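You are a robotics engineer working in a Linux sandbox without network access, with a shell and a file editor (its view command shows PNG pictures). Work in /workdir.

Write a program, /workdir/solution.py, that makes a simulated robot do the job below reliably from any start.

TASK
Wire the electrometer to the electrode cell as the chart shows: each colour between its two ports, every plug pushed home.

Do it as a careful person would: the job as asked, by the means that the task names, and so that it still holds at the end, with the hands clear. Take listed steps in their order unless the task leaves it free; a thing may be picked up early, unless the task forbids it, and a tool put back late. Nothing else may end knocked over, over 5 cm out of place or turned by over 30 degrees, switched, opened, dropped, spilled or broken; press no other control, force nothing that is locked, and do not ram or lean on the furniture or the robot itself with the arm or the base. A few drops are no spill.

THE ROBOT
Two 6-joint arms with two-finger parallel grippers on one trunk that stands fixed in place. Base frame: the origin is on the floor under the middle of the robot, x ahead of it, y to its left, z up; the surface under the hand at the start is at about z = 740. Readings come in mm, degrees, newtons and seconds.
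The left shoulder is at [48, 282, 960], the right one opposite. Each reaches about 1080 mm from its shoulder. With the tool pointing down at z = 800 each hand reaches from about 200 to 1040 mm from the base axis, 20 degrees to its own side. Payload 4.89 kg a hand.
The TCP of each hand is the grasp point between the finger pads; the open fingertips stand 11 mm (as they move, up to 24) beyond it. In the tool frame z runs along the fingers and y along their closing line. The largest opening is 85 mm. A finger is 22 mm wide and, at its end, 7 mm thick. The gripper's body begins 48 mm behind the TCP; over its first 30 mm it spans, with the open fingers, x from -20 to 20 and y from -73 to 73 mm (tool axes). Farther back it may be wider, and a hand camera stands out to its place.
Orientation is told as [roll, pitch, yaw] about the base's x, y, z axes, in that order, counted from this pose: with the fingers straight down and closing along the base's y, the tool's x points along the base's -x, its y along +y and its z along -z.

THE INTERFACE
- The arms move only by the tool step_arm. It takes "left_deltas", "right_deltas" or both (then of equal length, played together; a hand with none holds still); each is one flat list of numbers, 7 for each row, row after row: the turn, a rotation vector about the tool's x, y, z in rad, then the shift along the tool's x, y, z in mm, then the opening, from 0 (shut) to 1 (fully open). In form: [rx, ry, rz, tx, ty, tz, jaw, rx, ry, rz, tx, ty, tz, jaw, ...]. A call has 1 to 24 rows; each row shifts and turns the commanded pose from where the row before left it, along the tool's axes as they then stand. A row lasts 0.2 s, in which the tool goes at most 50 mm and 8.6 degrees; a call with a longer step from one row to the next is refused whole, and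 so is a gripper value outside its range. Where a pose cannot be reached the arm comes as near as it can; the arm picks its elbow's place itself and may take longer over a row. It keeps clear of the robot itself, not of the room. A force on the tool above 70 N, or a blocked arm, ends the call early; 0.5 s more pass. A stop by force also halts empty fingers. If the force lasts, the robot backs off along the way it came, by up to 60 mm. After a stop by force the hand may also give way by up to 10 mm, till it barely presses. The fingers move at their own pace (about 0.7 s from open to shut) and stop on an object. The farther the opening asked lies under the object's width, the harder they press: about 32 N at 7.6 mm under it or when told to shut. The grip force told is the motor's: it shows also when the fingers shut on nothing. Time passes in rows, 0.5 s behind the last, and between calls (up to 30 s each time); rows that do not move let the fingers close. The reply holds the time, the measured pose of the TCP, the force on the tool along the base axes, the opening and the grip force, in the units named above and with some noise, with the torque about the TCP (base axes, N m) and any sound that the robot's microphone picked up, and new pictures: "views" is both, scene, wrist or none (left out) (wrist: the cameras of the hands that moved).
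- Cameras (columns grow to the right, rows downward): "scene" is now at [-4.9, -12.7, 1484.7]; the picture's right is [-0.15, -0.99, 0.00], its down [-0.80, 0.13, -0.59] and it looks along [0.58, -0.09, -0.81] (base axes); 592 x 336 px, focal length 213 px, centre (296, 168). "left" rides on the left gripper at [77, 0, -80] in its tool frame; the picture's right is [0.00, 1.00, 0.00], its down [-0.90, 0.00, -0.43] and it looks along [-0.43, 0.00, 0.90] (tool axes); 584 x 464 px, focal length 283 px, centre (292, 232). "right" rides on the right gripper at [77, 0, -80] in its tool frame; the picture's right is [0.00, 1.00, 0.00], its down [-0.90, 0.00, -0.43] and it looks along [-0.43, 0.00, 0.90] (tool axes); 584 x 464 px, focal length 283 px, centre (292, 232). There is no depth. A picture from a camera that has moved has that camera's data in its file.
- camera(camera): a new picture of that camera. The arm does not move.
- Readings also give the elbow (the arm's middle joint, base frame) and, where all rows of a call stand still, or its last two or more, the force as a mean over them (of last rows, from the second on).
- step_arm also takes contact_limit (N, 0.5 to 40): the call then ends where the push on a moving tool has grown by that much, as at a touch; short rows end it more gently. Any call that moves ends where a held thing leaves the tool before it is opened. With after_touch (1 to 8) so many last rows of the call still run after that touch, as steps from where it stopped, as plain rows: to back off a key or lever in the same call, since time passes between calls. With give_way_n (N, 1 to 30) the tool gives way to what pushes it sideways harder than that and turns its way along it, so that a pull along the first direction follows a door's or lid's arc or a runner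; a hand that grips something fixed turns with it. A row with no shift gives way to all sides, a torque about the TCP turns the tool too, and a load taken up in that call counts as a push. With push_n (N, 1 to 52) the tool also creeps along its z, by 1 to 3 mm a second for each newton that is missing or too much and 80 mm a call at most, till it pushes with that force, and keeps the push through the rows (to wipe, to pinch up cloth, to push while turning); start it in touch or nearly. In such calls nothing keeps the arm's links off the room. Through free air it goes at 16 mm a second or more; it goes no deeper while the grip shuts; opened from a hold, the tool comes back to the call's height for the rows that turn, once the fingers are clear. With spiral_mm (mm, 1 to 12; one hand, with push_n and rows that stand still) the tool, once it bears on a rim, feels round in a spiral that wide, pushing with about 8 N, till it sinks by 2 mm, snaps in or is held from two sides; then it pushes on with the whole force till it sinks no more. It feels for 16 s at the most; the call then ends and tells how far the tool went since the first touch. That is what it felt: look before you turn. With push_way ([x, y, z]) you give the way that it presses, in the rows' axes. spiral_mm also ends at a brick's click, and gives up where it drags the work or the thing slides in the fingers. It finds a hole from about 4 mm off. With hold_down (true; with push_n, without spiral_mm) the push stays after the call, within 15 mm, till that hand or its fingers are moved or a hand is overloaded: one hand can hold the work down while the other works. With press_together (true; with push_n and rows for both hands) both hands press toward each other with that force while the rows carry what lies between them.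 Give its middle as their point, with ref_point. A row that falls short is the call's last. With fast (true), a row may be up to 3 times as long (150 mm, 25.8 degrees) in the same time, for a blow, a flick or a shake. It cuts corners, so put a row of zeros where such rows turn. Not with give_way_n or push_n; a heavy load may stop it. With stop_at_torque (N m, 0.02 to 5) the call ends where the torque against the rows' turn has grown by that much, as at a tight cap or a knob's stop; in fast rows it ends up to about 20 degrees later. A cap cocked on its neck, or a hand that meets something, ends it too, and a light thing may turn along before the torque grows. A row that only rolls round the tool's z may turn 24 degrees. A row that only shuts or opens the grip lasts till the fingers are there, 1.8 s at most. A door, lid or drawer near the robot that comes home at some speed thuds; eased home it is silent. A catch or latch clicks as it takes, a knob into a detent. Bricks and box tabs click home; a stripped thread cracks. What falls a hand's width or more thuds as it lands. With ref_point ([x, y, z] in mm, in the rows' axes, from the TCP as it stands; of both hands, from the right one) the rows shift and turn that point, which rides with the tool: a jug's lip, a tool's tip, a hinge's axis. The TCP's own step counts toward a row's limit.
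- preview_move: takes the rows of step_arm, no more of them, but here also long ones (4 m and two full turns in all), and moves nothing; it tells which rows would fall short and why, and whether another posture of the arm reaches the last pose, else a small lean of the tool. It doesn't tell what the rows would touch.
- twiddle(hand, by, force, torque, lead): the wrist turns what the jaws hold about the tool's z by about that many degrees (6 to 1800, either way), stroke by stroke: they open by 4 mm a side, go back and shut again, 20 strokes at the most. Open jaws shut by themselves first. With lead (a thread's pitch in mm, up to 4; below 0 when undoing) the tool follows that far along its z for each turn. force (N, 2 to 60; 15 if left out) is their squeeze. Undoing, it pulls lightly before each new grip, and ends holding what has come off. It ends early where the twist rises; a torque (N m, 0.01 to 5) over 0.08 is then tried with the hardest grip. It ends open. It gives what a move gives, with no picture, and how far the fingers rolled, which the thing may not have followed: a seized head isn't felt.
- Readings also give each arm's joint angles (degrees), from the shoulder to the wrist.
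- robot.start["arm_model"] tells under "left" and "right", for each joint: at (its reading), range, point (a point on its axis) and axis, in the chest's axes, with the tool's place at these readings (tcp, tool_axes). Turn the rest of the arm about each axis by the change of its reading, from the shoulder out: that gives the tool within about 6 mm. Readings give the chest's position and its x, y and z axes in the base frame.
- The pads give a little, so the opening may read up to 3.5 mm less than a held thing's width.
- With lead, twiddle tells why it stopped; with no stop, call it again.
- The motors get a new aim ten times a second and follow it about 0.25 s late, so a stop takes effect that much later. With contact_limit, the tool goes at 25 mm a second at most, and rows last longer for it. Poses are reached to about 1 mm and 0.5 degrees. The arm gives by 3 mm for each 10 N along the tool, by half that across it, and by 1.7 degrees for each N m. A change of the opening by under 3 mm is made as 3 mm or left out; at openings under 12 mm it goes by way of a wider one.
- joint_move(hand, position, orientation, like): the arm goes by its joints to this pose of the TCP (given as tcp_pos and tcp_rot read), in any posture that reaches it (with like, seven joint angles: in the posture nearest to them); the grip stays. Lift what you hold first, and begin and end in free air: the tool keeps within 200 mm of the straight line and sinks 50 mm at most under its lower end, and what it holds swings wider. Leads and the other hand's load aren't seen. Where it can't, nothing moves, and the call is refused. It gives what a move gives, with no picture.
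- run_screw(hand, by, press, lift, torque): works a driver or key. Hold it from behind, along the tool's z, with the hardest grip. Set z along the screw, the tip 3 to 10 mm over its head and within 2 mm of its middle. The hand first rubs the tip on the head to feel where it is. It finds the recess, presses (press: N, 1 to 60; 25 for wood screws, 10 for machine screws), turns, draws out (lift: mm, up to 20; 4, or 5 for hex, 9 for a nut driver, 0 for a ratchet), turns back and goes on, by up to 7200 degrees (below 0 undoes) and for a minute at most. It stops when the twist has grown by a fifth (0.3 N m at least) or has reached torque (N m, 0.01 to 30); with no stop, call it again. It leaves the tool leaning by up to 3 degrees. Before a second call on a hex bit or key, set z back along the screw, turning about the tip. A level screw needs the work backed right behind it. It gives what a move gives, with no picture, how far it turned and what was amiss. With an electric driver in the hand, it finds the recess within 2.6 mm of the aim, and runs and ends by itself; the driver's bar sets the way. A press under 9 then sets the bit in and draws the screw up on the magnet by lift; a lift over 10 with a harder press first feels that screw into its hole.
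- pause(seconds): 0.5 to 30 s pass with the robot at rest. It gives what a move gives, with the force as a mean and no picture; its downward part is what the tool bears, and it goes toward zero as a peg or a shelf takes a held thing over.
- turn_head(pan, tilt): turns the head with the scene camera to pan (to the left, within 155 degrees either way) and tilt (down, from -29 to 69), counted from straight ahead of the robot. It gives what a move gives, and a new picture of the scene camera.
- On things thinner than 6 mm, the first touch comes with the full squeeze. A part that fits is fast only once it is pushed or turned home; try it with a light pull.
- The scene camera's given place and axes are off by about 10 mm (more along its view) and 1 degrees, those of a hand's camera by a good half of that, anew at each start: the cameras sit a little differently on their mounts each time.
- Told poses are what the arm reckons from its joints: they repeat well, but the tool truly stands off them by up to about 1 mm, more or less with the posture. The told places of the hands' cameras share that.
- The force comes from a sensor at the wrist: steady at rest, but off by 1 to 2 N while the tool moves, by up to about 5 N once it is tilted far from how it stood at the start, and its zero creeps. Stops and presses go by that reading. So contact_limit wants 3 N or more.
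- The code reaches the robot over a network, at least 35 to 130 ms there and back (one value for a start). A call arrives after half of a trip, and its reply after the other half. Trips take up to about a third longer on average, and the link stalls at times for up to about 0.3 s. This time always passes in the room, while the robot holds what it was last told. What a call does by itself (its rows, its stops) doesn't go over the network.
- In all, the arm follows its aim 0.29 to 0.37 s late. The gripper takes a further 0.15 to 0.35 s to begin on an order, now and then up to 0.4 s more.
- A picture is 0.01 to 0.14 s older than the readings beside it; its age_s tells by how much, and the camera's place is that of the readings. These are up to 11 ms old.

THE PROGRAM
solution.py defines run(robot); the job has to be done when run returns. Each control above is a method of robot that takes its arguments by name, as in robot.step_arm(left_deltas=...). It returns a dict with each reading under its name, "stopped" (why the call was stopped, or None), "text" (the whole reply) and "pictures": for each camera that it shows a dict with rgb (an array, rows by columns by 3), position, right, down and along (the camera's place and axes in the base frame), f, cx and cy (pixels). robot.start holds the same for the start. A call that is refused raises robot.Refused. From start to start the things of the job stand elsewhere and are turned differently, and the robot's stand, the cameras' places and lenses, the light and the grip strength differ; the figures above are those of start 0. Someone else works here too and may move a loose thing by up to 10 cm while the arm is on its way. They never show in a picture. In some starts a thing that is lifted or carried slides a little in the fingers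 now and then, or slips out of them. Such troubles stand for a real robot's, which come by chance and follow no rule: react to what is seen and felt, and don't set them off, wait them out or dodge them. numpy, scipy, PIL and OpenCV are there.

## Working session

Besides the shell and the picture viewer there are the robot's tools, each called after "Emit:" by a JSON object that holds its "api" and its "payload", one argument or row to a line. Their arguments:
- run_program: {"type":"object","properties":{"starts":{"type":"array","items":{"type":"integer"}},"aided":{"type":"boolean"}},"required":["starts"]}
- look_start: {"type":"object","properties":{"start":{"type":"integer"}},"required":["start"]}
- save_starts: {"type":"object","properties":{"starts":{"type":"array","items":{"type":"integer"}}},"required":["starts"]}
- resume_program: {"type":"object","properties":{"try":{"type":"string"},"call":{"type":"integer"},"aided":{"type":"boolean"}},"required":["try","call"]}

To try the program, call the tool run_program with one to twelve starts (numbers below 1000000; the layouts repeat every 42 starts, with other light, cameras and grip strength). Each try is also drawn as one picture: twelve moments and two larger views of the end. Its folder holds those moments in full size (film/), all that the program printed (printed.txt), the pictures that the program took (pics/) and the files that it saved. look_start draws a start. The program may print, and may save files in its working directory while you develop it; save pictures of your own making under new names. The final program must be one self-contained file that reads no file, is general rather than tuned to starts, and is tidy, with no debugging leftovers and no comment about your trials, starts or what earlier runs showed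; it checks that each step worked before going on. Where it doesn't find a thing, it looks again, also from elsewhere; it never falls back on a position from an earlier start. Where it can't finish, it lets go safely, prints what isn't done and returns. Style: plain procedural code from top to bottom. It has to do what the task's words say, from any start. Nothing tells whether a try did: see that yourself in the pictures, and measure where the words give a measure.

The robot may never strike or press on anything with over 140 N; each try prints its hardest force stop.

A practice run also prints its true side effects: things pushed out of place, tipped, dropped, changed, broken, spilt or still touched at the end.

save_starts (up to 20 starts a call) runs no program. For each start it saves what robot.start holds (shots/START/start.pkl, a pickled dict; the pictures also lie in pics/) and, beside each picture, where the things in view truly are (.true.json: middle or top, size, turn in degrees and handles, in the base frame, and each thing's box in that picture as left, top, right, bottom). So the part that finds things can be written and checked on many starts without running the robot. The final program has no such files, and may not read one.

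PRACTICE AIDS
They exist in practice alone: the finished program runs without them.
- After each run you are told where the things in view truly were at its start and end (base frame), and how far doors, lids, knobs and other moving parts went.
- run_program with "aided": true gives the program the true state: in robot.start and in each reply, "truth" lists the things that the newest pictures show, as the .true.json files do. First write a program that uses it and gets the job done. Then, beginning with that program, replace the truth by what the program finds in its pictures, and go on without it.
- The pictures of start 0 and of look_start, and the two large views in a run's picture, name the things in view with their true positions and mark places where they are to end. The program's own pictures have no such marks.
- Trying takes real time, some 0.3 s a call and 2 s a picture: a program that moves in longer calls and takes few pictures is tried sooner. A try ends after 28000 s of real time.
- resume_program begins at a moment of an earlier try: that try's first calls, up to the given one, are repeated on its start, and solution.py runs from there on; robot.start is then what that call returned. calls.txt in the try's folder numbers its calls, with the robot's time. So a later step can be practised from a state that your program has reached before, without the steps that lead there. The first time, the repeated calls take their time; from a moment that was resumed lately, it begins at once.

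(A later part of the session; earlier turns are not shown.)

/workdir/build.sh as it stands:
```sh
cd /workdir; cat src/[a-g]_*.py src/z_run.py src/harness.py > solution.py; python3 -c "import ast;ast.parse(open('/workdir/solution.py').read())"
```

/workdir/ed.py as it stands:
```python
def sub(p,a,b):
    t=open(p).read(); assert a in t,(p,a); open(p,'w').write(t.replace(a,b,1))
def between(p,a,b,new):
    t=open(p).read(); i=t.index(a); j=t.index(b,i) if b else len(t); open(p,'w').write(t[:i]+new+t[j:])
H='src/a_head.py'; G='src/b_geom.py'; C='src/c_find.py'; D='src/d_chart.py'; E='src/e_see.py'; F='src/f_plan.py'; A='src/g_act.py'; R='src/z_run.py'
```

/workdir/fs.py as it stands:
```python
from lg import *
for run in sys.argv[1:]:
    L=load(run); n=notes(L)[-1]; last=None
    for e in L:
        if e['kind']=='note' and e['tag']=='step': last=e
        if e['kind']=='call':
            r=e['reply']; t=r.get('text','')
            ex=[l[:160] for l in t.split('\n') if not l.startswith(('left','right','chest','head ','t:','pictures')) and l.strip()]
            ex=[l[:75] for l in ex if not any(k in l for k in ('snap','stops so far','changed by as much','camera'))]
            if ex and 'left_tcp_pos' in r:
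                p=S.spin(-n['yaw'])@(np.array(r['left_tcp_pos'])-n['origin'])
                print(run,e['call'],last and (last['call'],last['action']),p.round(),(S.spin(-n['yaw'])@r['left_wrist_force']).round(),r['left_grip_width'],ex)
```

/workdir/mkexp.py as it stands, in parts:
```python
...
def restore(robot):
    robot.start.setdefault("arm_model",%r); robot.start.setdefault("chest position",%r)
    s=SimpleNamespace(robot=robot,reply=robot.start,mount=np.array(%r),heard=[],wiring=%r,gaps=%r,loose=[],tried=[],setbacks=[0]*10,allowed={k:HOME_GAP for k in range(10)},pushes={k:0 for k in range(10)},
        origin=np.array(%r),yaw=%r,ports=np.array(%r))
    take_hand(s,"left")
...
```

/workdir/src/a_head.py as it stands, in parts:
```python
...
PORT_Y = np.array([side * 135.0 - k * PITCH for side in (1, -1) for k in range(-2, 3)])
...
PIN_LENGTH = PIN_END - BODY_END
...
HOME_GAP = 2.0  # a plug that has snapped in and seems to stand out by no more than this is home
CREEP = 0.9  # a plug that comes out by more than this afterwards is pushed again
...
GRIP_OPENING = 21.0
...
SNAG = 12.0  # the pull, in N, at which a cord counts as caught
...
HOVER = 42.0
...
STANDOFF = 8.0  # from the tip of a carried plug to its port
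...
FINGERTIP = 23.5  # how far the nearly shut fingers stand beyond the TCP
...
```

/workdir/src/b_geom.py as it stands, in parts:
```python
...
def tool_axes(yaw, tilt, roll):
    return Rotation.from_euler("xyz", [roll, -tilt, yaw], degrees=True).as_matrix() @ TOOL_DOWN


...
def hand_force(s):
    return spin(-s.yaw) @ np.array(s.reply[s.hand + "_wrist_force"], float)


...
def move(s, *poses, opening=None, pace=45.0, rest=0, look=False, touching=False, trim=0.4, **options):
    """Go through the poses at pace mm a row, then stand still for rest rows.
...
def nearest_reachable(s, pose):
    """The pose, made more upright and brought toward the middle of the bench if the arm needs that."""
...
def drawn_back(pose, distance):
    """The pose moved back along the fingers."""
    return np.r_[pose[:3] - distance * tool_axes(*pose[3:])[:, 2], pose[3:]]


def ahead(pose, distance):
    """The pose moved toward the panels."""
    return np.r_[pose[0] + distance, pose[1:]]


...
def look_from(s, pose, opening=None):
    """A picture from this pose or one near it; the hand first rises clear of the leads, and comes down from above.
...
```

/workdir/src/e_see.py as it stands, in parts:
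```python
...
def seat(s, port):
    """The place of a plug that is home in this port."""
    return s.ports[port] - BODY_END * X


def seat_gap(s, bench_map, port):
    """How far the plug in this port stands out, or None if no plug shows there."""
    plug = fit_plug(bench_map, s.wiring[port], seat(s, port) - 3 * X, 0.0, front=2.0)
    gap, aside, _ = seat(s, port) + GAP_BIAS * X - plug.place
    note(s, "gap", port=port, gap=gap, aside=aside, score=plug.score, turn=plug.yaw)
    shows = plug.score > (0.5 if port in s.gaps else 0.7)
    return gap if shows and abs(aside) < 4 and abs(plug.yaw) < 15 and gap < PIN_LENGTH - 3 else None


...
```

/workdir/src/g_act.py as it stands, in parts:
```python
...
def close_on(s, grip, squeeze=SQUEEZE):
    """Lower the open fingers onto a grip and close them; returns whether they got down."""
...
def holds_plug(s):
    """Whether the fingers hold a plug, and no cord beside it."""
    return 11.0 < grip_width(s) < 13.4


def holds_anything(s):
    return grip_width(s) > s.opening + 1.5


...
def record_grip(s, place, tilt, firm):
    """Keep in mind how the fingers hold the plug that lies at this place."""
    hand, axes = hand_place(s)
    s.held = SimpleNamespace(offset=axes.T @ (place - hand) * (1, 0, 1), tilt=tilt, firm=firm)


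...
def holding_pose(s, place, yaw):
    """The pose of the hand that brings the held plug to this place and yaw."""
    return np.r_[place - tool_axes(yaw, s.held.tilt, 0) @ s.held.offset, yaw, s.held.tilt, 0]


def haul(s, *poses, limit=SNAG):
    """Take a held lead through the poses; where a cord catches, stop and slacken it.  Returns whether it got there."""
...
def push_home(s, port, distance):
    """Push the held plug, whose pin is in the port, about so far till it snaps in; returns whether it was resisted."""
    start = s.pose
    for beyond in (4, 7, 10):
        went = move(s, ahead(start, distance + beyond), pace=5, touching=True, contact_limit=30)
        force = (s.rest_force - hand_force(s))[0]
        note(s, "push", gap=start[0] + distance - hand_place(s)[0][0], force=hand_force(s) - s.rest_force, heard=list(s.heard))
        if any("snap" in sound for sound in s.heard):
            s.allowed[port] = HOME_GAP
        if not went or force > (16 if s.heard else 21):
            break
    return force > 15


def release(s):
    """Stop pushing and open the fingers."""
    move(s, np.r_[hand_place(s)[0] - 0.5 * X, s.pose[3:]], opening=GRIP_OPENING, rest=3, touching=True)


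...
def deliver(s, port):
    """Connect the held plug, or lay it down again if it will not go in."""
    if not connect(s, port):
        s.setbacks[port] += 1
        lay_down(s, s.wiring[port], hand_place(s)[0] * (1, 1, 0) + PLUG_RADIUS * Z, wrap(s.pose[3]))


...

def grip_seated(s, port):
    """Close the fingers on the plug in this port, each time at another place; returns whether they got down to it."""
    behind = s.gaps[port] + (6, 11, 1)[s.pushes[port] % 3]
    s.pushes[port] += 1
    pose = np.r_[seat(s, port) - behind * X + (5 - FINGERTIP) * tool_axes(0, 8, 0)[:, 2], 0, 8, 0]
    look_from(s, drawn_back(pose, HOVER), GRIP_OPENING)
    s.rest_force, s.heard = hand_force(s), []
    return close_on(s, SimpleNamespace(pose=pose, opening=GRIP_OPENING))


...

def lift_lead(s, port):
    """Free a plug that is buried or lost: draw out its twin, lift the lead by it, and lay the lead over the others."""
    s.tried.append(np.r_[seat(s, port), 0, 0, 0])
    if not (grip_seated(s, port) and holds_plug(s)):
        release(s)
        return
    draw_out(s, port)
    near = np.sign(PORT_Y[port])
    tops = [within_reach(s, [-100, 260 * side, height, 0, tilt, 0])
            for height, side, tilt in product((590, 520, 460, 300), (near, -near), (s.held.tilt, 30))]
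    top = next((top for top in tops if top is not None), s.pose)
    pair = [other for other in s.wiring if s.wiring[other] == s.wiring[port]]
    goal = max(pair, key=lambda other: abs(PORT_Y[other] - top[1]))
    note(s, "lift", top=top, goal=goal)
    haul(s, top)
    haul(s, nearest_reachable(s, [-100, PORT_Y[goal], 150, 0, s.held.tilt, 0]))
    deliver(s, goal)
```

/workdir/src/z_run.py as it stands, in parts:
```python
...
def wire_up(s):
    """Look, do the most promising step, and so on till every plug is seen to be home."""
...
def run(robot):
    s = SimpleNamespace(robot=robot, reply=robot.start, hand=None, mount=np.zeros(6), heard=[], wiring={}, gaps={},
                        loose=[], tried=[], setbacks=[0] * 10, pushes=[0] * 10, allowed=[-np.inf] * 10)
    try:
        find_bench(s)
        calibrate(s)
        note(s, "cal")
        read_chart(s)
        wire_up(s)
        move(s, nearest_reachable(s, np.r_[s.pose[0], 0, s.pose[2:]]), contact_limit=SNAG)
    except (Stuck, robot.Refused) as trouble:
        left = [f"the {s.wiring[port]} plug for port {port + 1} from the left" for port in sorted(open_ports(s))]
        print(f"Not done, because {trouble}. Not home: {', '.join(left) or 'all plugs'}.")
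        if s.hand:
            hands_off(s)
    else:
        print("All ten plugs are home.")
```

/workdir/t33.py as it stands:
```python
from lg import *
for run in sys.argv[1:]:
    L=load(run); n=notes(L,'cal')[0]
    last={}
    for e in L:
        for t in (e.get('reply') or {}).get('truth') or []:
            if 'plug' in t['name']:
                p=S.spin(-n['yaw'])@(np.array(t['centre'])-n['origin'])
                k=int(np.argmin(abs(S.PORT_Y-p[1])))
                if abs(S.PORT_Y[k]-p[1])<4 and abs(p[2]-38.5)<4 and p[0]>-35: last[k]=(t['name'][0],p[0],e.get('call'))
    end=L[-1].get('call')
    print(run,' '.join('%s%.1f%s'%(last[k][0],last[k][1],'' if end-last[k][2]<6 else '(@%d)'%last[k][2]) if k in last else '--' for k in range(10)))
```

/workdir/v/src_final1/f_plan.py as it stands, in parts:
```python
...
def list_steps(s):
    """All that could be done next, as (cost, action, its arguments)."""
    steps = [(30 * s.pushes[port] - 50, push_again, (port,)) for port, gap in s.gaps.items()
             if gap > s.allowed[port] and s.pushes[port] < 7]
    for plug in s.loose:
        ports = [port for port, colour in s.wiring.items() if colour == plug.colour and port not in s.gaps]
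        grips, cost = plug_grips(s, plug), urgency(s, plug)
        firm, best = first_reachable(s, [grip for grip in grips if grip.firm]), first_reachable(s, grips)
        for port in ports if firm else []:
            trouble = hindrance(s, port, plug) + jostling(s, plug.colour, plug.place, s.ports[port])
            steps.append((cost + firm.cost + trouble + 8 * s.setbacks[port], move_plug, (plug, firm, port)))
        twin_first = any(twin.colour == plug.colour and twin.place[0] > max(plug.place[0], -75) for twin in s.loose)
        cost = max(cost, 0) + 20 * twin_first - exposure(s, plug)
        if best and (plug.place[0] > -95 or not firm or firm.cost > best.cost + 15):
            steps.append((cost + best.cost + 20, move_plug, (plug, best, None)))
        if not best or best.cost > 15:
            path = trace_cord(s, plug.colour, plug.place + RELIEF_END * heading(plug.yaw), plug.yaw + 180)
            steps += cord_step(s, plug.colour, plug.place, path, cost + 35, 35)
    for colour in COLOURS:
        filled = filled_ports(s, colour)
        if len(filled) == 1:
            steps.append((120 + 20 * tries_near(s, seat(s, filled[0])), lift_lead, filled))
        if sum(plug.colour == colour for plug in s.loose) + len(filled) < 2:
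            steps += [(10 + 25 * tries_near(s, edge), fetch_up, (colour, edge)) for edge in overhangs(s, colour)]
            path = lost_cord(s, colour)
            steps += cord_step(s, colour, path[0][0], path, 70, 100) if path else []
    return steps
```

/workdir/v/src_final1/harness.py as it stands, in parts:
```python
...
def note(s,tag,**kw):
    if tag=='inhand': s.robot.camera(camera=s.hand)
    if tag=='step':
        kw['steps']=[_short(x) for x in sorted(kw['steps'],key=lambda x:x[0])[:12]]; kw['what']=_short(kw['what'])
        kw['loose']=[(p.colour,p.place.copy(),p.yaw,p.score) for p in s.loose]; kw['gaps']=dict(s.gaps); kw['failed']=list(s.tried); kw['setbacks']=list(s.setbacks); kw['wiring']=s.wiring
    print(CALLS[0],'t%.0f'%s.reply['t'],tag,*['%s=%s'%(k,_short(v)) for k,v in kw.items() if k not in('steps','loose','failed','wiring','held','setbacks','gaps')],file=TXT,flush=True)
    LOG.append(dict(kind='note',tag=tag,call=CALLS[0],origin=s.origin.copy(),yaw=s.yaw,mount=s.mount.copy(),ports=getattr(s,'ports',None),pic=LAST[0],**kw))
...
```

View /workdir/v/a.png

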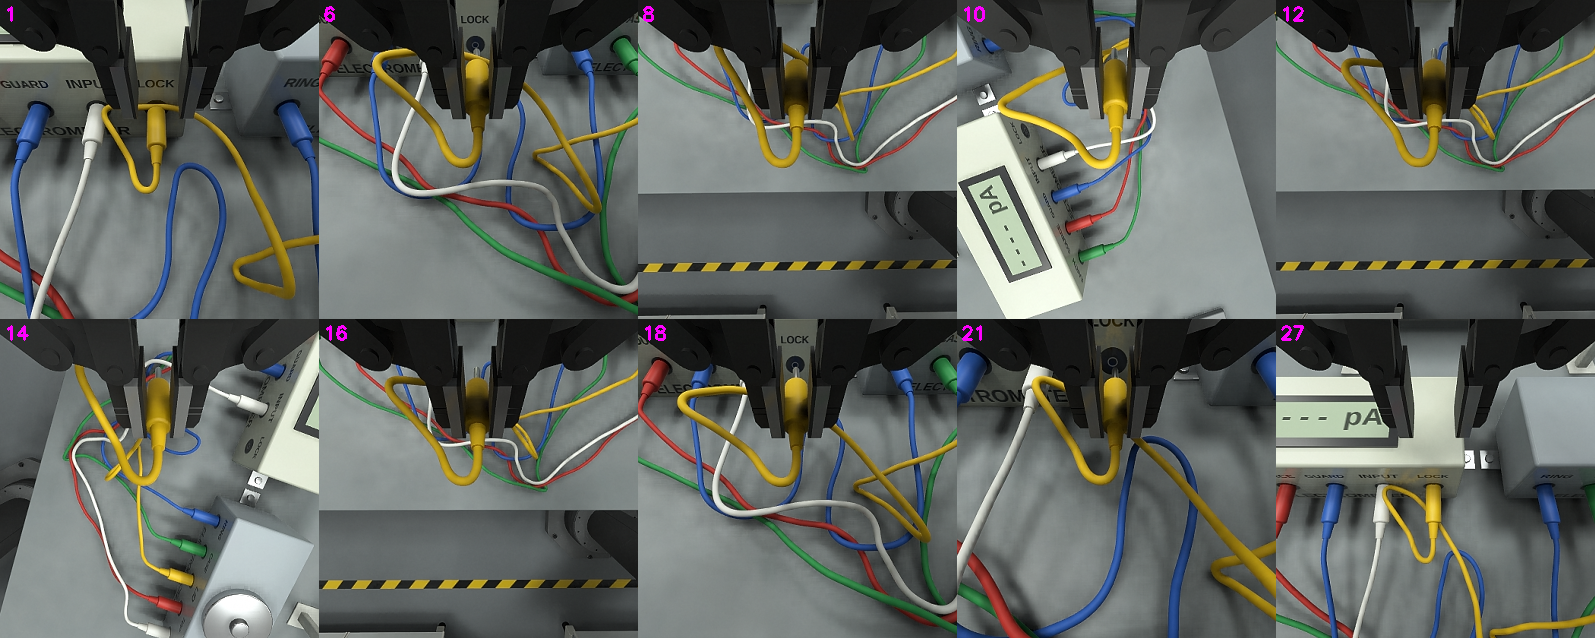

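```bash
cd /workdir && python3 - <<'EOF'
from ed import *
sub(E,'''    shows = plug.score > (0.5 if port in s.gaps else 0.7)
''','''    s.plain[port] = plug.score > 0.95
    shows = plug.score > (0.5 if port in s.gaps else 0.7)
''')
sub(E,'''    """How far the plug in this port stands out, or None if no plug shows there."""''','''    """How far the plug in this port stands out, or None if none shows; s.plain tells whether it shows plainly."""''')
sub(A,'''        if any("snap" in sound for sound in s.heard):
            s.allowed[port] = HOME_GAP
''','''        forced = beyond > 4 and force > 22  # as over a pinched cord
        if any("snap" in sound for sound in s.heard) and not forced:
            s.allowed[port] = HOME_GAP
''')
between(A,"def grip_seated(s, port):","def lift_lead(s, port):",'''def tips_at(place):
    """The pose with the fingertips at this place by a panel, leaning so that the hand stays off the box."""
    return np.r_[place - FINGERTIP * tool_axes(0, 8, 0)[:, 2], 0, 8, 0]


def grip_seated(s, port):
    """Close the fingers on the plug in this port, each time at another place; returns whether they got down to it."""
    behind = s.gaps[port] + (6, 11, 1)[s.pushes[port] % 3]
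    s.pushes[port] += 1
    pose = drawn_back(tips_at(seat(s, port) - behind * X), -5)
    look_from(s, drawn_back(pose, HOVER), GRIP_OPENING)
    s.rest_force, s.heard = hand_force(s), []
    return close_on(s, SimpleNamespace(pose=pose, opening=GRIP_OPENING))


def rake(s, port):
    """Free a cord that is pinched under the pin of the plug in this port.

    The open fingers feel for the panel, slide down it on either side of the plug, and draw the cord out.
    """
    above = tips_at(s.ports[port] + (-17, 0, 12))
    look_from(s, drawn_back(above, 30), GRIP_OPENING)
    if move(s, above, pace=6, contact_limit=10):
        move(s, ahead(above, 8), pace=2, touching=True, contact_limit=3)
        front = ahead(s.pose, -1)
        low = front - (0, 0, 34, 0, 0, 0)
        move(s, front, low, ahead(low, -25), pace=5, touching=True, contact_limit=10)
        note(s, "rake", front=front, end=s.pose)
        move(s, ahead(s.pose, -2), drawn_back(ahead(s.pose, -2), 40), contact_limit=SNAG)


def draw_out(s, port):
    """Draw the gripped plug out of its port, and lift it clear of the others."""
    record_grip(s, seat(s, port) - s.gaps.pop(port) * X, s.pose[4], True)
    s.allowed[port] = -np.inf
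    move(s, ahead(s.pose, -PIN_LENGTH - STANDOFF), pace=6, touching=True, contact_limit=30)
    haul(s, holding_pose(s, np.array([-100, PORT_Y[port], 80]), 0))


def unhook(s):
    """Hold the plug high, nose down, and swing it to both sides, so that a cord that hangs on its pin falls off."""
    start = s.pose
    for yaw in (0, -110, 0, 110, 0):
        haul(s, nearest_reachable(s, [-110, 0.6 * start[1], 190, yaw, -35, 0]))
    haul(s, start)


def push_again(s, port):
    """Take hold of a plug that stands out of its port or has not snapped in, and push it home.

    If that does not help, a cord is likely pinched: it is raked out, and failing that the plug is connected anew.
    A plug that has snapped in and goes no deeper is home, though cords across it may make it seem to stand out.
    """
    gap, pushes = s.gaps[port], s.pushes[port]
    doubt = 0.0 if s.plain[port] else 0.5 * min(pushes + 1, 3)
    nearly_home = np.isfinite(s.allowed[port]) and gap < HOME_GAP + doubt
    if pushes == 1 and not nearly_home:
        rake(s, port)
    down = grip_seated(s, port)
    gripped = down and holds_plug(s)
    if gripped and pushes >= 2 and not nearly_home:
        s.setbacks[port] += 1
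        draw_out(s, port)
        unhook(s)
        deliver(s, port)
        return
    if down and not holds_anything(s):
        del s.gaps[port]
    elif (push_home(s, port, gap) if gripped else pushes >= 2) and nearly_home and not s.heard:
        s.allowed[port] = max(gap + CREEP, HOME_GAP)
    release(s)


''')
sub(F,'''    steps = [(30 * s.pushes[port] - 50, push_again, (port,)) for port, gap in s.gaps.items()
             if gap > s.allowed[port] and s.pushes[port] < 7]''','''    steps = [(30 * s.pushes[port] + 10 * s.setbacks[port] - 50, push_again, (port,)) for port, gap in s.gaps.items()
             if gap > s.allowed[port] and s.pushes[port] < 7]''')
sub(R,'''setbacks=[0] * 10, pushes=[0] * 10, allowed=[-np.inf] * 10)''','''setbacks=[0] * 10, pushes=[0] * 10, allowed=[-np.inf] * 10, plain={})''')
t=open('mkexp.py').read().replace("pushes={k:0 for k in range(10)},","pushes={k:0 for k in range(10)},plain={},"); open('mkexp.py','w').write(t)
EOF
python3 final.py
cat > body2.py <<'EOF'

def run(robot):
    s=restore(robot)
    s.tried=[np.zeros(6)]
    s.allowed[s.port]=-np.inf; s.pushes[s.port]=1
    global ROUNDS
    ROUNDS=4
    try:
        wire_up(s)
        print('done')
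    except Stuck as e: print('stuck',e)
EOF
python3 mkexp.py 027_start83 327 body2.py
```

```text
unused top: set()
attrs never read: set()
1450 lines; longest 120 ; over 120: 0
```

Emit:
{"api": "resume_program", "payload": {
  "try": "027_start83",
  "call": 327,
  "aided": false
}}

```text
start 83: the program ran to its end; ended at 2229 s after 39 calls; force stops 0; side effects: none; picture: runs/032_start83/film.png
truly, at the start (base frame, mm): red test lead middle [788.0, 250.0, 743.0]; red plug middle [669.0, 141.0, 746.0], turned -67.0 degrees; red plug middle [648.0, 170.0, 746.0], turned 143.0 degrees; white test lead middle [480.0, -100.0, 744.0]; white plug middle [619.0, -16.0, 746.0], turned -65.0 degrees; white plug middle [634.0, -54.0, 746.0], turned -63.0 degrees; blue test lead middle [780.0, 169.0, 743.0]; blue plug middle [875.0, 300.0, 747.0], turned -113.0 degrees; blue plug middle [902.0, 275.0, 746.0], turned -26.0 degrees; green test lead middle [459.0, -136.0, 743.0]; green plug middle [519.0, 17.0, 746.0], turned 112.0 degrees; green plug middle [560.0, -11.0, 746.0], turned -12.0 degrees; yellow test lead middle [849.0, 149.0, 743.0]; yellow plug middle [744.0, 23.0, 746.0], turned 132.0 degrees; yellow plug middle [724.0, 53.0, 746.0], turned 128.0 degrees
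truly, at the end (base frame, mm): red test lead middle [648.0, 70.0, 755.0]; red plug middle [616.0, -129.0, 778.0], turned 21.0 degrees; white test lead middle [635.0, 51.0, 764.0]; white plug middle [807.0, 62.0, 778.0], turned 44.0 degrees; white plug middle [585.0, -160.0, 778.0], turned 46.0 degrees; blue test lead middle [700.0, 85.0, 759.0]; blue plug middle [707.0, -38.0, 778.0], turned 42.0 degrees; blue plug middle [837.0, 92.0, 778.0], turned 34.0 degrees; green test lead middle [686.0, 109.0, 761.0]; green plug middle [677.0, -69.0, 778.0], turned 43.0 degrees; yellow test lead middle [706.0, 33.0, 778.0]; yellow plug middle [776.0, 31.0, 778.0], turned 45.0 degrees; yellow plug middle [646.0, -99.0, 778.0], turned -135.0 degrees
done
real 172 cpu 8
```

```bash
cd /workdir && grep -v "survey\|gap port=[0-35-9]" runs/032_start83/notes.txt | cut -c1-170
```

```text
2 t2078 gap port=4 gap=3.68 aside=-0.77 score=0.96 turn=0.50
3 t2090 gap port=4 gap=3.61 aside=-0.13 score=0.99 turn=-0.07
3 t2090 step action=push_again cost=-20 what=(4)
7 t2100 rake front=[-14.5, 48.7, 73.0, -0.2, 8.0, 0.1] end=[-14.1, 49.0, 58.3, -0.1, 8.2, -0.1]
12 t2110 push gap=1.53 force=[-18.0, 0.1, 1.7] heard=()
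13 t2112 push gap=-1.15 force=[-19.9, 0.4, 1.7] heard=()
14 t2112 push gap=-2.36 force=[-26.4, 1.2, 1.9] heard=()
17 t2140 gap port=4 gap=3.46 aside=-0.46 score=0.96 turn=1.19
18 t2151 gap port=4 gap=3.65 aside=-0.11 score=1.00 turn=0.11
18 t2151 step action=push_again cost=10 what=(4)
32 t2197 inhand port=4 colour=yellow
33 t2198 press force=[-3.5, 2.8, 0.4] pose=[-31.2, 48.9, 56.0, 0.0, 8.0, 0.0]
34 t2200 press force=[-2.9, 1.8, 0.2] pose=[-27.7, 48.9, 56.0, 0.0, 8.0, 0.0]
35 t2201 push gap=1.32 force=[-14.9, 1.1, 3.6] heard=(heard: snap)
36 t2202 push gap=1.04 force=[-24.2, -0.6, 5.4] heard=(heard: snap)
39 t2229 gap port=4 gap=0.41 aside=-1.00 score=0.90 turn=3.28
```

```bash
cd /workdir && python3 - <<'EOF'
from ed import *
sub(A,'''        move(s, ahead(s.pose, -2), drawn_back(ahead(s.pose, -2), 40), contact_limit=SNAG)
''','')
EOF
python3 final.py && cp solution.py v/final_2.py && rm -rf v/src_final2 && cp -r src v/src_final2 && sh build.sh
```

```text
unused top: set()
attrs never read: set()
1449 lines; longest 120 ; over 120: 0
```

Emit:
{"api": "run_program", "payload": {
  "starts": [128,129,131,133,135,137,139,142,145,147,150,153],
  "aided": true
}}

```text
start 128: the program ran to its end; ended at 2198 s after 371 calls; force stops 1, the hardest at 70 N; side effects: none; picture: runs/033_start128/film.png
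truly, at the start (base frame, mm): red test lead middle [432.0, 706.0, 743.0]; red plug middle [418.0, 545.0, 746.0], turned -19.0 degrees; red plug middle [383.0, 552.0, 746.0], turned -180.0 degrees; white test lead middle [560.0, 242.0, 743.0]; white plug middle [502.0, 382.0, 746.0], turned -149.0 degrees; white plug middle [531.0, 402.0, 746.0], turned 49.0 degrees; blue test lead middle [476.0, 638.0, 743.0]; blue plug middle [458.0, 799.0, 747.0], turned -143.0 degrees; blue plug middle [493.0, 799.0, 746.0], turned 13.0 degrees; green test lead middle [390.0, 278.0, 743.0]; green plug middle [390.0, 440.0, 746.0], turned 167.0 degrees; green plug middle [426.0, 436.0, 746.0], turned 34.0 degrees; yellow test lead middle [532.0, 701.0, 743.0]; yellow plug middle [564.0, 543.0, 746.0], turned -150.0 degrees; yellow plug middle [528.0, 539.0, 746.0], turned -164.0 degrees
truly, at the end (base frame, mm): red test lead middle [453.0, 468.0, 757.0]; red plug middle [577.0, 294.0, 778.0], turned -76.0 degrees; white test lead middle [481.0, 391.0, 759.0]; white plug middle [577.0, 564.0, 778.0], turned -90.0 degrees; white plug middle [577.0, 251.0, 778.0], turned 90.0 degrees; blue test lead middle [485.0, 526.0, 773.0]; blue plug middle [577.0, 423.0, 778.0], turned 90.0 degrees; blue plug middle [577.0, 607.0, 778.0], turned -90.0 degrees; green test lead middle [459.0, 492.0, 761.0]; green plug middle [577.0, 380.0, 778.0], turned 89.0 degrees; yellow test lead middle [496.0, 480.0, 765.0]; yellow plug middle [576.0, 337.0, 778.0], turned 90.0 degrees; yellow plug middle [577.0, 521.0, 778.0], turned 88.0 degrees
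All ten plugs are home.
real 2477 cpu 161

start 129: the program ran to its end; ended at 1673 s after 271 calls; force stops 0; side effects: none; picture: runs/033_start129/film.png
truly, at the start (base frame, mm): red test lead middle [384.0, 683.0, 743.0]; red plug middle [425.0, 527.0, 746.0], turned 0.0 degrees; red plug middle [389.0, 522.0, 746.0], turned -160.0 degrees; white test lead middle [466.0, 191.0, 743.0]; white plug middle [517.0, 343.0, 746.0], turned -18.0 degrees; white plug middle [549.0, 330.0, 746.0], turned 150.0 degrees; blue test lead middle [465.0, 604.0, 743.0]; blue plug middle [453.0, 765.0, 746.0], turned 162.0 degrees; blue plug middle [489.0, 764.0, 746.0], turned 7.0 degrees; green test lead middle [422.0, 176.0, 743.0]; green plug middle [431.0, 336.0, 746.0], turned -14.0 degrees; green plug middle [462.0, 332.0, 746.0], turned -1.0 degrees; yellow test lead middle [542.0, 662.0, 743.0]; yellow plug middle [558.0, 501.0, 746.0], turned -167.0 degrees; yellow plug middle [522.0, 501.0, 746.0], turned -174.0 degrees; dial thermometer middle [566.0, 849.0, 791.0], turned -90.0 degrees
truly, at the end (base frame, mm): red test lead middle [469.0, 419.0, 758.0]; red plug middle [577.0, 244.0, 778.0], turned -85.0 degrees; white test lead middle [451.0, 352.0, 759.0]; white plug middle [577.0, 514.0, 778.0], turned -90.0 degrees; white plug middle [577.0, 201.0, 778.0], turned 89.0 degrees; blue test lead middle [445.0, 473.0, 761.0]; blue plug middle [577.0, 557.0, 778.0], turned -89.0 degrees; blue plug middle [577.0, 373.0, 778.0], turned -89.0 degrees; green test lead middle [442.0, 484.0, 761.0]; green plug middle [577.0, 330.0, 778.0], turned -90.0 degrees; yellow test lead middle [504.0, 434.0, 768.0]; yellow plug middle [577.0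, 287.0, 778.0], turned 88.0 degrees; yellow plug middle [577.0, 471.0, 778.0], turned -90.0 degrees
All ten plugs are home.
real 1949 cpu 158

start 131: the program ran to its end; ended at 1272 s after 233 calls; force stops 0; side effects: none; picture: runs/033_start131/film.png
truly, at the start (base frame, mm): red test lead middle [762.0, 402.0, 743.0]; red plug middle [656.0, 280.0, 746.0], turned -56.0 degrees; red plug middle [631.0, 307.0, 746.0], turned 144.0 degrees; white test lead middle [474.0, 4.0, 743.0]; white plug middle [596.0, 110.0, 746.0], turned 118.0 degrees; white plug middle [616.0, 80.0, 746.0], turned -16.0 degrees; blue test lead middle [748.0, 295.0, 743.0]; blue plug middle [852.0, 419.0, 746.0], turned 118.0 degrees; blue plug middle [877.0, 393.0, 746.0], turned -38.0 degrees; green test lead middle [378.0, 47.0, 743.0]; green plug middle [504.0, 147.0, 746.0], turned 113.0 degrees; green plug middle [523.0, 117.0, 746.0], turned -27.0 degrees; yellow test lead middle [848.0, 287.0, 743.0]; yellow plug middle [744.0, 164.0, 746.0], turned 147.0 degrees; yellow plug middle [719.0, 190.0, 746.0], turned 140.0 degrees
truly, at the end (base frame, mm): red test lead middle [604.0, 164.0, 756.0]; red plug middle [832.0, 229.0, 778.0], turned 38.0 degrees; red plug middle [580.0, -23.0, 778.0], turned -125.0 degrees; white test lead middle [564.0, 139.0, 757.0]; white plug middle [771.0, 168.0, 778.0], turned -135.0 degrees; white plug middle [550.0, -53.0, 778.0], turned 46.0 degrees; blue test lead middle [662.0, 242.0, 754.0]; blue plug middle [802.0, 198.0, 778.0], turned -135.0 degrees; blue plug middle [672.0, 68.0, 778.0], turned -132.0 degrees; green test lead middle [662.0, 217.0, 757.0]; green plug middle [862.0, 259.0, 778.0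], turned 44.0 degrees; green plug middle [641.0, 38.0, 778.0], turned 43.0 degrees; yellow test lead middle [656.0, 162.0, 760.0]; yellow plug middle [741.0, 137.0, 778.0], turned 42.0 degrees; yellow plug middle [611.0, 7.0, 778.0], turned 44.0 degrees
All ten plugs are home.
real 1546 cpu 112

start 133: the program ran to its end; ended at 1201 s after 195 calls; force stops 0; side effects: none; picture: runs/033_start133/film.png
truly, at the start (base frame, mm): red test lead middle [416.0, 759.0, 743.0]; red plug middle [421.0, 598.0, 746.0], turned -29.0 degrees; red plug middle [388.0, 611.0, 746.0], turned 164.0 degrees; white test lead middle [507.0, 255.0, 743.0]; white plug middle [513.0, 416.0, 746.0], turned 165.0 degrees; white plug middle [548.0, 411.0, 746.0], turned 32.0 degrees; blue test lead middle [475.0, 638.0, 743.0]; blue plug middle [457.0, 799.0, 746.0], turned 167.0 degrees; blue plug middle [493.0, 799.0, 746.0], turned 7.0 degrees; green test lead middle [427.0, 238.0, 743.0]; green plug middle [395.0, 396.0, 746.0], turned 179.0 degrees; green plug middle [430.0, 399.0, 746.0], turned 46.0 degrees; yellow test lead middle [545.0, 730.0, 743.0]; yellow plug middle [560.0, 567.0, 746.0], turned 175.0 degrees; yellow plug middle [525.0, 574.0, 746.0], turned 172.0 degrees; dial thermometer middle [565.0, 899.0, 791.0], turned -90.0 degrees
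truly, at the end (base frame, mm): red test lead middle [479.0, 472.0, 757.0]; red plug middle [577.0, 650.0, 778.0], turned -86.0 degrees; white test lead middle [442.0, 405.0, 758.0]; white plug middle [577.0, 564.0, 778.0], turned 87.0 degrees; blue test lead middle [461.0, 544.0, 758.0]; blue plug middle [577.0, 607.0, 778.0], turned 90.0 degrees; blue plug middle [577.0, 423.0, 778.0], turned -89.0 degrees; green test lead middle [463.0, 519.0, 758.0]; green plug middle [577.0, 693.0, 778.0], turned 90.0 degrees; green plug middle [577.0, 380.0, 778.0], turned 90.0 degrees; yellow test lead middle [491.0, 501.0, 768.0]; yellow plug middle [577.0, 521.0, 778.0], turned -89.0 degrees; yellow plug middle [577.0, 337.0, 778.0], turned 90.0 degrees
All ten plugs are home.
real 1273 cpu 96

start 135: the program ran to its end; ended at 1601 s after 288 calls; force stops 0; side effects: none; picture: runs/033_start135/film.png
truly, at the start (base frame, mm): red test lead middle [743.0, 294.0, 743.0]; red plug middle [633.0, 173.0, 746.0], turned -68.0 degrees; red plug middle [618.0, 205.0, 746.0], turned 121.0 degrees; white test lead middle [451.0, -196.0, 743.0]; white plug middle [524.0, -52.0, 746.0], turned 140.0 degrees; white plug middle [554.0, -72.0, 746.0], turned 11.0 degrees; blue test lead middle [610.0, 88.0, 743.0]; blue plug middle [713.0, 212.0, 746.0], turned 117.0 degrees; blue plug middle [738.0, 186.0, 746.0], turned -36.0 degrees; green test lead middle [365.0, -133.0, 743.0]; green plug middle [451.0, 4.0, 746.0], turned 135.0 degrees; green plug middle [479.0, -18.0, 746.0], turned 5.0 degrees; yellow test lead middle [750.0, 157.0, 743.0]; yellow plug middle [665.0, 19.0, 746.0], turned 157.0 degrees; yellow plug middle [637.0, 42.0,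 746.0], turned 149.0 degrees; dial thermometer middle [929.0, 271.0, 791.0], turned -135.0 degrees
truly, at the end (base frame, mm): red test lead middle [558.0, 37.0, 757.0]; red plug middle [761.0, 87.0, 778.0], turned 43.0 degrees; white test lead middle [584.0, -64.0, 798.0]; white plug middle [700.0, 27.0, 778.0], turned -135.0 degrees; white plug middle [479.0, -195.0, 778.0], turned 45.0 degrees; blue test lead middle [575.0, 71.0, 755.0]; blue plug middle [731.0, 57.0, 778.0], turned 42.0 degrees; blue plug middle [601.0, -73.0, 778.0], turned -127.0 degrees; green test lead middle [625.0, 42.0, 764.0]; green plug middle [571.0, -104.0, 778.0], turned -135.0 degrees; green plug middle [792.0, 118.0, 778.0], turned -134.0 degrees; yellow test lead middle [616.0, -9.0, 759.0]; yellow plug middle [670.0, -4.0, 778.0], turned -135.0 degrees; yellow plug middle [540.0, -134.0, 778.0], turned -135.0 degrees; dial thermometer middle [929.0, 271.0, 791.0], turned -135.0 degrees
All ten plugs are home.
real 2041 cpu 126

start 137: the program ran to its end; ended at 1616 s after 281 calls; force stops 0; side effects: none; picture: runs/033_start137/film.png
truly, at the start (base frame, mm): red test lead middle [633.0, 242.0, 743.0]; red plug middle [547.0, 105.0, 746.0], turned -48.0 degrees; red plug middle [519.0, 127.0, 746.0], turned 152.0 degrees; white test lead middle [445.0, -143.0, 744.0]; white plug middle [566.0, -35.0, 746.0], turned 114.0 degrees; white plug middle [585.0, -65.0, 746.0], turned -26.0 degrees; blue test lead middle [641.0, 159.0, 743.0]; blue plug middle [739.0, 288.0, 746.0], turned 115.0 degrees; blue plug middle [765.0, 263.0, 746.0], turned -31.0 degrees; green test lead middle [459.0, -127.0, 743.0]; green plug middle [473.0,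 35.0, 746.0], turned 162.0 degrees; green plug middle [507.0, 25.0, 746.0], turned -18.0 degrees; yellow test lead middle [758.0, 130.0, 743.0]; yellow plug middle [653.0, 4.0, 746.0], turned 130.0 degrees; yellow plug middle [633.0, 34.0, 746.0], turned 127.0 degrees; dial thermometer middle [929.0, 271.0, 791.0], turned -135.0 degrees
truly, at the end (base frame, mm): red test lead middle [558.0, 35.0, 760.0]; red plug middle [510.0, -165.0, 778.0], turned 35.0 degrees; red plug middle [761.0, 87.0, 778.0], turned -133.0 degrees; white test lead middle [544.0, 16.0, 766.0]; white plug middle [479.0, -195.0, 778.0], turned 45.0 degrees; white plug middle [701.0, 27.0, 778.0], turned 45.0 degrees; blue test lead middle [582.0, 68.0, 761.0]; blue plug middle [731.0, 57.0, 778.0], turned 41.0 degrees; blue plug middle [601.0, -73.0, 778.0], turned 6.0 degrees; green test lead middle [578.0, 59.0, 762.0]; green plug middle [792.0, 117.0, 778.0], turned 45.0 degrees; green plug middle [571.0, -104.0, 778.0], turned 45.0 degrees; yellow test lead middle [632.0, 13.0, 768.0]; yellow plug middle [540.0, -134.0, 778.0], turned 45.0 degrees; yellow plug middle [670.0, -4.0, 778.0], turned 45.0 degrees; dial thermometer middle [929.0, 271.0, 791.0], turned -135.0 degrees
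All ten plugs are home.
real 1849 cpu 131

start 139: the program ran to its end; ended at 1372 s after 226 calls; force stops 0; side effects: none; picture: runs/033_start139/film.png
truly, at the start (base frame, mm): red test lead middle [822.0, 336.0, 743.0]; red plug middle [734.0, 200.0, 746.0], turned -48.0 degrees; red plug middle [706.0, 223.0, 746.0], turned 152.0 degrees; white test lead middle [504.0, -127.0, 744.0]; white plug middle [620.0, -21.0, 747.0], turned 164.0 degrees; white plug middle [646.0, -43.0, 746.0], turned -50.0 degrees; blue test lead middle [799.0, 211.0, 743.0]; blue plug middle [903.0, 335.0, 746.0], turned 118.0 degrees; blue plug middle [927.0, 309.0, 746.0], turned -38.0 degrees; green test lead middle [557.0, -96.0, 744.0]; green plug middle [559.0, 67.0, 746.0], turned 0.0 degrees; green plug middle [596.0, 59.0, 746.0], turned -11.0 degrees; yellow test lead middle [861.0, 187.0, 743.0]; yellow plug middle [776.0, 49.0, 746.0], turned 156.0 degrees; yellow plug middle [747.0, 71.0, 746.0], turned 148.0 degrees
truly, at the end (base frame, mm): red test lead middle [671.0, 70.0, 757.0]; red plug middle [616.0, -129.0, 778.0], turned 43.0 degrees; white test lead middle [681.0, -18.0, 759.0]; white plug middle [807.0, 61.0, 778.0], turned 46.0 degrees; white plug middle [586.0, -160.0, 778.0], turned -135.0 degrees; blue test lead middle [675.0, 114.0, 763.0]; blue plug middle [837.0, 92.0, 778.0], turned 43.0 degrees; blue plug middle [707.0, -38.0, 778.0], turned 43.0 degrees; green test lead middle [717.0, 68.0, 758.0]; green plug middle [677.0, -69.0, 778.0], turned 45.0 degrees; yellow test lead middle [731.0, 63.0, 774.0]; yellow plug middle [776.0, 31.0, 778.0], turned 45.0 degrees; yellow plug middle [646.0, -99.0, 778.0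], turned 45.0 degrees
All ten plugs are home.
real 1783 cpu 120

start 142: the program ran to its end; ended at 1725 s after 291 calls; force stops 0; side effects: none; picture: runs/033_start142/film.png
truly, at the start (base frame, mm): red test lead middle [748.0, 247.0, 743.0]; red plug middle [639.0, 128.0, 746.0], turned -60.0 degrees; red plug middle [615.0, 155.0, 746.0], turned 145.0 degrees; white test lead middle [417.0, -167.0, 743.0]; white plug middle [546.0, -70.0, 746.0], turned 111.0 degrees; white plug middle [564.0, -101.0, 746.0], turned -6.0 degrees; blue test lead middle [715.0, 107.0, 743.0]; blue plug middle [813.0, 236.0, 746.0], turned 117.0 degrees; blue plug middle [839.0, 211.0, 746.0], turned -31.0 degrees; green test lead middle [377.0, -55.0, 733.0]; green plug middle [515.0, 28.0, 746.0], turned -69.0 degrees; green plug middle [528.0, -6.0, 746.0], turned -69.0 degrees; yellow test lead middle [843.0, 129.0, 743.0]; yellow plug middle [729.0, 14.0, 746.0], turned 151.0 degrees; yellow plug middle [706.0, 42.0, 746.0], turned 138.0 degrees; dial thermometer middle [965.0, 236.0, 791.0], turned -135.0 degrees
truly, at the end (base frame, mm): red test lead middle [570.0, -36.0, 759.0]; red plug middle [545.0, -200.0, 778.0], turned 43.0 degrees; white test lead middle [533.0, -23.0, 759.0]; white plug middle [736.0, -9.0, 778.0], turned 75.0 degrees; white plug middle [515.0, -230.0, 778.0], turned 14.0 degrees; blue test lead middle [593.0, 62.0, 755.0]; blue plug middle [766.0, 21.0, 778.0], turned -136.0 degrees; blue plug middle [636.0, -109.0, 778.0], turned -134.0 degrees; green test lead middle [651.0, 28.0, 755.0]; green plug middle [606.0, -139.0, 778.0], turned -135.0 degrees; yellow test lead middle [623.0, -11.0, 761.0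]; yellow plug middle [706.0, -39.0, 778.0], turned -128.0 degrees; yellow plug middle [576.0, -170.0, 778.0], turned 45.0 degrees
All ten plugs are home.
real 1991 cpu 138

start 145: the program ran to its end; ended at 1341 s after 248 calls; force stops 0; side effects: none; picture: runs/033_start145/film.png
truly, at the start (base frame, mm): red test lead middle [774.0, 291.0, 743.0]; red plug middle [692.0, 152.0, 746.0], turned -45.0 degrees; red plug middle [664.0, 174.0, 746.0], turned 155.0 degrees; white test lead middle [494.0, -127.0, 743.0]; white plug middle [606.0, -10.0, 746.0], turned 122.0 degrees; white plug middle [629.0, -38.0, 746.0], turned -1.0 degrees; blue test lead middle [794.0, 188.0, 743.0]; blue plug middle [893.0, 316.0, 746.0], turned 116.0 degrees; blue plug middle [919.0, 291.0, 746.0], turned -32.0 degrees; green test lead middle [524.0, -42.0, 743.0]; green plug middle [606.0, 84.0, 746.0], turned 156.0 degrees; green plug middle [640.0, 72.0, 746.0], turned -7.0 degrees; yellow test lead middle [867.0, 183.0, 743.0]; yellow plug middle [768.0, 57.0, 746.0], turned 145.0 degrees; yellow plug middle [740.0, 80.0, 746.0], turned 142.0 degrees
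truly, at the end (base frame, mm): red test lead middle [641.0, 51.0, 759.0]; red plug middle [867.0, 122.0, 778.0], turned 39.0 degrees; red plug middle [616.0, -129.0, 778.0], turned -123.0 degrees; white test lead middle [599.0, 39.0, 758.0]; white plug middle [807.0, 62.0, 778.0], turned -129.0 degrees; white plug middle [586.0, -160.0, 778.0], turned 47.0 degrees; blue test lead middle [679.0, 88.0, 757.0]; blue plug middle [837.0, 92.0, 778.0], turned 29.0 degrees; blue plug middle [707.0, -38.0, 778.0], turned 38.0 degrees; green test lead middle [686.0, 92.0, 758.0]; green plug middle [677.0, -68.0, 778.0], turned -134.0 degrees; yellow test lead middle [679.0, 58.0, 761.0]; yellow plug middle [776.0, 31.0, 778.0], turned 44.0 degrees; yellow plug middle [646.0, -99.0, 778.0], turned 44.0 degrees
All ten plugs are home.
real 1428 cpu 114

start 147: the program ran to its end; ended at 1650 s after 276 calls; force stops 0; side effects: none; picture: runs/033_start147/film.png
truly, at the start (base frame, mm): red test lead middle [708.0, 345.0, 743.0]; red plug middle [597.0, 228.0, 746.0], turned -60.0 degrees; red plug middle [574.0, 255.0, 746.0], turned 145.0 degrees; white test lead middle [392.0, 77.0, 740.0]; white plug middle [534.0, 58.0, 747.0], turned -76.0 degrees; white plug middle [534.0, -1.0, 746.0], turned -120.0 degrees; blue test lead middle [716.0, 257.0, 743.0]; blue plug middle [817.0, 383.0, 746.0], turned 122.0 degrees; blue plug middle [843.0, 358.0, 746.0], turned -38.0 degrees; green test lead middle [444.0, 22.0, 744.0]; green plug middle [513.0, 169.0, 747.0], turned -29.0 degrees; green plug middle [543.0, 148.0, 746.0], turned 125.0 degrees; yellow test lead middle [791.0, 255.0, 743.0]; yellow plug middle [701.0, 126.0, 746.0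], turned 156.0 degrees; yellow plug middle [671.0, 144.0, 746.0], turned 152.0 degrees
truly, at the end (base frame, mm): red test lead middle [584.0, 147.0, 759.0]; red plug middle [545.0, -59.0, 778.0], turned -130.0 degrees; white test lead middle [539.0, 106.0, 762.0]; white plug middle [736.0, 133.0, 778.0], turned -134.0 degrees; white plug middle [515.0, -89.0, 778.0], turned 45.0 degrees; blue test lead middle [604.0, 175.0, 756.0]; blue plug middle [766.0, 163.0, 778.0], turned 43.0 degrees; blue plug middle [636.0, 33.0, 778.0], turned -131.0 degrees; green test lead middle [611.0, 166.0, 759.0]; green plug middle [606.0, 2.0, 778.0], turned -98.0 degrees; yellow test lead middle [610.0, 113.0, 770.0]; yellow plug middle [576.0, -28.0, 778.0], turned 44.0 degrees; yellow plug middle [706.0, 102.0, 778.0], turned -135.0 degrees
All ten plugs are home.
real 2047 cpu 117

start 150: the program ran to its end; ended at 1557 s after 280 calls; force stops 0; side effects: none; picture: runs/033_start150/film.png
truly, at the start (base frame, mm): red test lead middle [414.0, 683.0, 743.0]; red plug middle [424.0, 521.0, 746.0], turned -9.0 degrees; red plug middle [388.0, 524.0, 746.0], turned 179.0 degrees; white test lead middle [470.0, 199.0, 744.0]; white plug middle [481.0, 359.0, 746.0], turned 172.0 degrees; white plug middle [517.0, 355.0, 746.0], turned 171.0 degrees; blue test lead middle [475.0, 588.0, 743.0]; blue plug middle [457.0, 749.0, 746.0], turned 167.0 degrees; blue plug middle [493.0, 749.0, 746.0], turned 7.0 degrees; green test lead middle [422.0, 167.0, 743.0]; green plug middle [386.0, 327.0, 746.0], turned 8.0 degrees; green plug middle [421.0, 326.0, 746.0], turned 0.0 degrees; yellow test lead middle [534.0, 630.0, 743.0]; yellow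 plug middle [560.0, 473.0, 746.0], turned -165.0 degrees; yellow plug middle [525.0, 467.0, 746.0], turned -168.0 degrees; dial thermometer middle [566.0, 849.0, 791.0], turned -90.0 degrees
truly, at the end (base frame, mm): red test lead middle [461.0, 405.0, 756.0]; red plug middle [577.0, 244.0, 778.0], turned 59.0 degrees; white test lead middle [472.0, 362.0, 758.0]; white plug middle [577.0, 514.0, 778.0], turned -90.0 degrees; white plug middle [577.0, 201.0, 778.0], turned 92.0 degrees; blue test lead middle [454.0, 449.0, 758.0]; blue plug middle [577.0, 557.0, 778.0], turned 82.0 degrees; blue plug middle [577.0, 373.0, 778.0], turned -72.0 degrees; green test lead middle [464.0, 452.0, 757.0]; green plug middle [577.0, 330.0, 778.0], turned 84.0 degrees; yellow test lead middle [492.0, 432.0, 759.0]; yellow plug middle [577.0, 471.0, 778.0], turned 91.0 degrees; yellow plug middle [577.0, 287.0, 778.0], turned 89.0 degrees
All ten plugs are home.
real 1887 cpu 131

start 153: the program ran to its end; ended at 965 s after 174 calls; force stops 0; side effects: none; picture: runs/033_start153/film.png
truly, at the start (base frame, mm): red test lead middle [279.0, 683.0, 743.0]; red plug middle [318.0, 526.0, 746.0], turned -2.0 degrees; red plug middle [283.0, 521.0, 746.0], turned -162.0 degrees; white test lead middle [457.0, 143.0, 743.0]; white plug middle [416.0, 300.0, 746.0], turned -178.0 degrees; white plug middle [452.0, 305.0, 746.0], turned 48.0 degrees; blue test lead middle [357.0, 558.0, 743.0]; blue plug middle [354.0, 720.0, 746.0], turned 154.0 degrees; blue plug middle [390.0, 717.0, 746.0], turned -2.0 degrees; green test lead middle [255.0, 247.0, 733.0]; green plug middle [284.0, 405.0, 746.0], turned -19.0 degrees; green plug middle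 [318.0, 393.0, 746.0], turned -19.0 degrees; yellow test lead middle [421.0, 583.0, 743.0]; yellow plug middle [452.0, 424.0, 746.0], turned -150.0 degrees; yellow plug middle [416.0, 422.0, 746.0], turned -165.0 degrees; air filter middle [380.0, 903.0, 760.0], turned -90.0 degrees
truly, at the end (base frame, mm): red test lead middle [371.0, 374.0, 761.0]; red plug middle [477.0, 194.0, 778.0], turned 90.0 degrees; red plug middle [477.0, 550.0, 778.0], turned 89.0 degrees; white test lead middle [361.0, 307.0, 760.0]; white plug middle [477.0, 151.0, 778.0], turned -81.0 degrees; white plug middle [477.0, 464.0, 778.0], turned -90.0 degrees; blue test lead middle [371.0, 401.0, 760.0]; blue plug middle [477.0, 507.0, 778.0], turned 90.0 degrees; blue plug middle [477.0, 323.0, 778.0], turned -89.0 degrees; green test lead middle [363.0, 395.0, 762.0]; green plug middle [477.0, 593.0, 778.0], turned -90.0 degrees; green plug middle [477.0, 280.0, 778.0], turned -89.0 degrees; yellow test lead middle [358.0, 375.0, 761.0]; yellow plug middle [477.0, 237.0, 778.0], turned 92.0 degrees; yellow plug middle [477.0, 421.0, 778.0], turned 81.0 degrees
All ten plugs are home.
real 1115 cpu 97
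```

```bash
cd /workdir; python3 t33.py $(ls runs | grep ^033); python3 fs.py $(ls runs | grep ^033) | cut -c1-200 | head -40; for r in $(ls runs | grep ^033); do echo $r $(grep -o "action=[a-z_]*" runs/$r/notes.txt | sort | uniq -c | tr -d '\n' | sed 's/action=//g; s/  */ /g') rake $(grep -c " rake " runs/$r/notes.txt) shed $(grep -c " shed " runs/$r/notes.txt); done
```

```text
033_start128 g-14.2 r-14.2 b-14.3 w-14.3 y-14.3 b-14.3 g-14.3 y-15.3 r-14.3 w-14.3
033_start129 g-14.1 r-14.0 b-14.0 w-13.9 y-13.9 b-13.8 g-13.8 y-13.7 r-13.7 w-13.6
033_start131 g-13.4 r-13.3 b-12.6 w-13.3 y-12.6 b-12.5 g-13.2 y-12.4 r-13.1 w-13.1
033_start133 g-13.8 r-13.8 b-13.8 w-13.8 y-13.8 b-13.8 g-13.8 y-13.8 r-13.8 w-13.8
033_start135 g-13.7 r-13.7 b-13.7 w-14.4 y-13.7 b-13.8 g-13.1 y-13.8 r-13.1 w-13.9
033_start137 g-11.6 r-12.3 b-12.4 w-12.4 y-12.5 b-12.6 g-11.9 y-12.7 r-12.0 w-12.8
033_start139 g-13.6 r-12.9 b-13.5 w-12.8 y-13.5 b-13.3 g-12.6 y-13.2 r-13.2 w-12.4
033_start142 g-11.7 r-12.5 b-11.9 w-12.0 y-12.0 b-12.2 g-12.3 y-11.7 r-12.5 w-12.6
033_start145 g-14.3 r-14.3 b-14.3 w-14.2 y-14.2 b-14.1 g-14.0 y-14.0 r-14.0 w-13.2
033_start147 g-13.0 r-12.3 b-13.1 w-13.1 y-12.4 b-13.2 g-12.5 y-12.5 r-12.6 w-12.6
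033_start150 g-12.1 r-12.1 b-12.0 w-12.0 y-12.0 b-11.9 g-11.9 y-11.8 r-11.8 w-11.8
033_start153 g-12.7 r-12.6 b-12.6 w-12.5 y-12.4 b-12.3 g-12.2 y-12.1 r-12.1 w-12.0
033_start128 210 (208, 'pull_cord') [-59. 122.  26.] [ 1. -1. -0.] 11.8 ['stopped in row 8 (left hand): the force on the tool passed its limit at 70 ']
033_start128 312 (308, 'push_again') [-55. -92.  56.] [ 1.  0. -0.] 12.9 ['heard: pop']
033_start135 64 (57, 'move_plug') [ -58. -174.  249.] [ 0. -1. -0.] 20.7 ['heard: thud']
033_start135 171 (167, 'lift_lead') [-51.  49.  56.] [-0. -1. -0.] 12.8 ['heard: pop']
033_start145 194 (171, 'move_plug') [-59. 175. 250.] [-0.  0. -1.] 21.2 ['heard: thud']
033_start150 170 (163, 'move_plug') [ -58. -176.  250.] [-1.  0. -0.] 21.6 ['heard: thud']
033_start128 2 fetch_up 19 move_plug 3 pull_cord 8 push_again rake 0 shed 1
033_start129 19 move_plug 4 pull_cord 2 push_again rake 0 shed 0
033_start131 14 move_plug 3 pull_cord 1 push_again rake 0 shed 0
033_start133 16 move_plug 1 push_again rake 0 shed 0
033_start135 1 lift_lead 16 move_plug 3 pull_cord 2 push_again rake 0 shed 0
033_start137 18 move_plug 2 pull_cord 3 push_again rake 0 shed 0
033_start139 15 move_plug 4 pull_cord 1 push_again rake 0 shed 0
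033_start142 19 move_plug 4 pull_cord 3 push_again rake 0 shed 2
033_start145 15 move_plug 4 push_again rake 0 shed 0
033_start147 20 move_plug 2 pull_cord 2 push_again rake 0 shed 0
033_start150 21 move_plug 2 push_again rake 0 shed 0
033_start153 12 move_plug 1 pull_cord rake 0 shed 0
```

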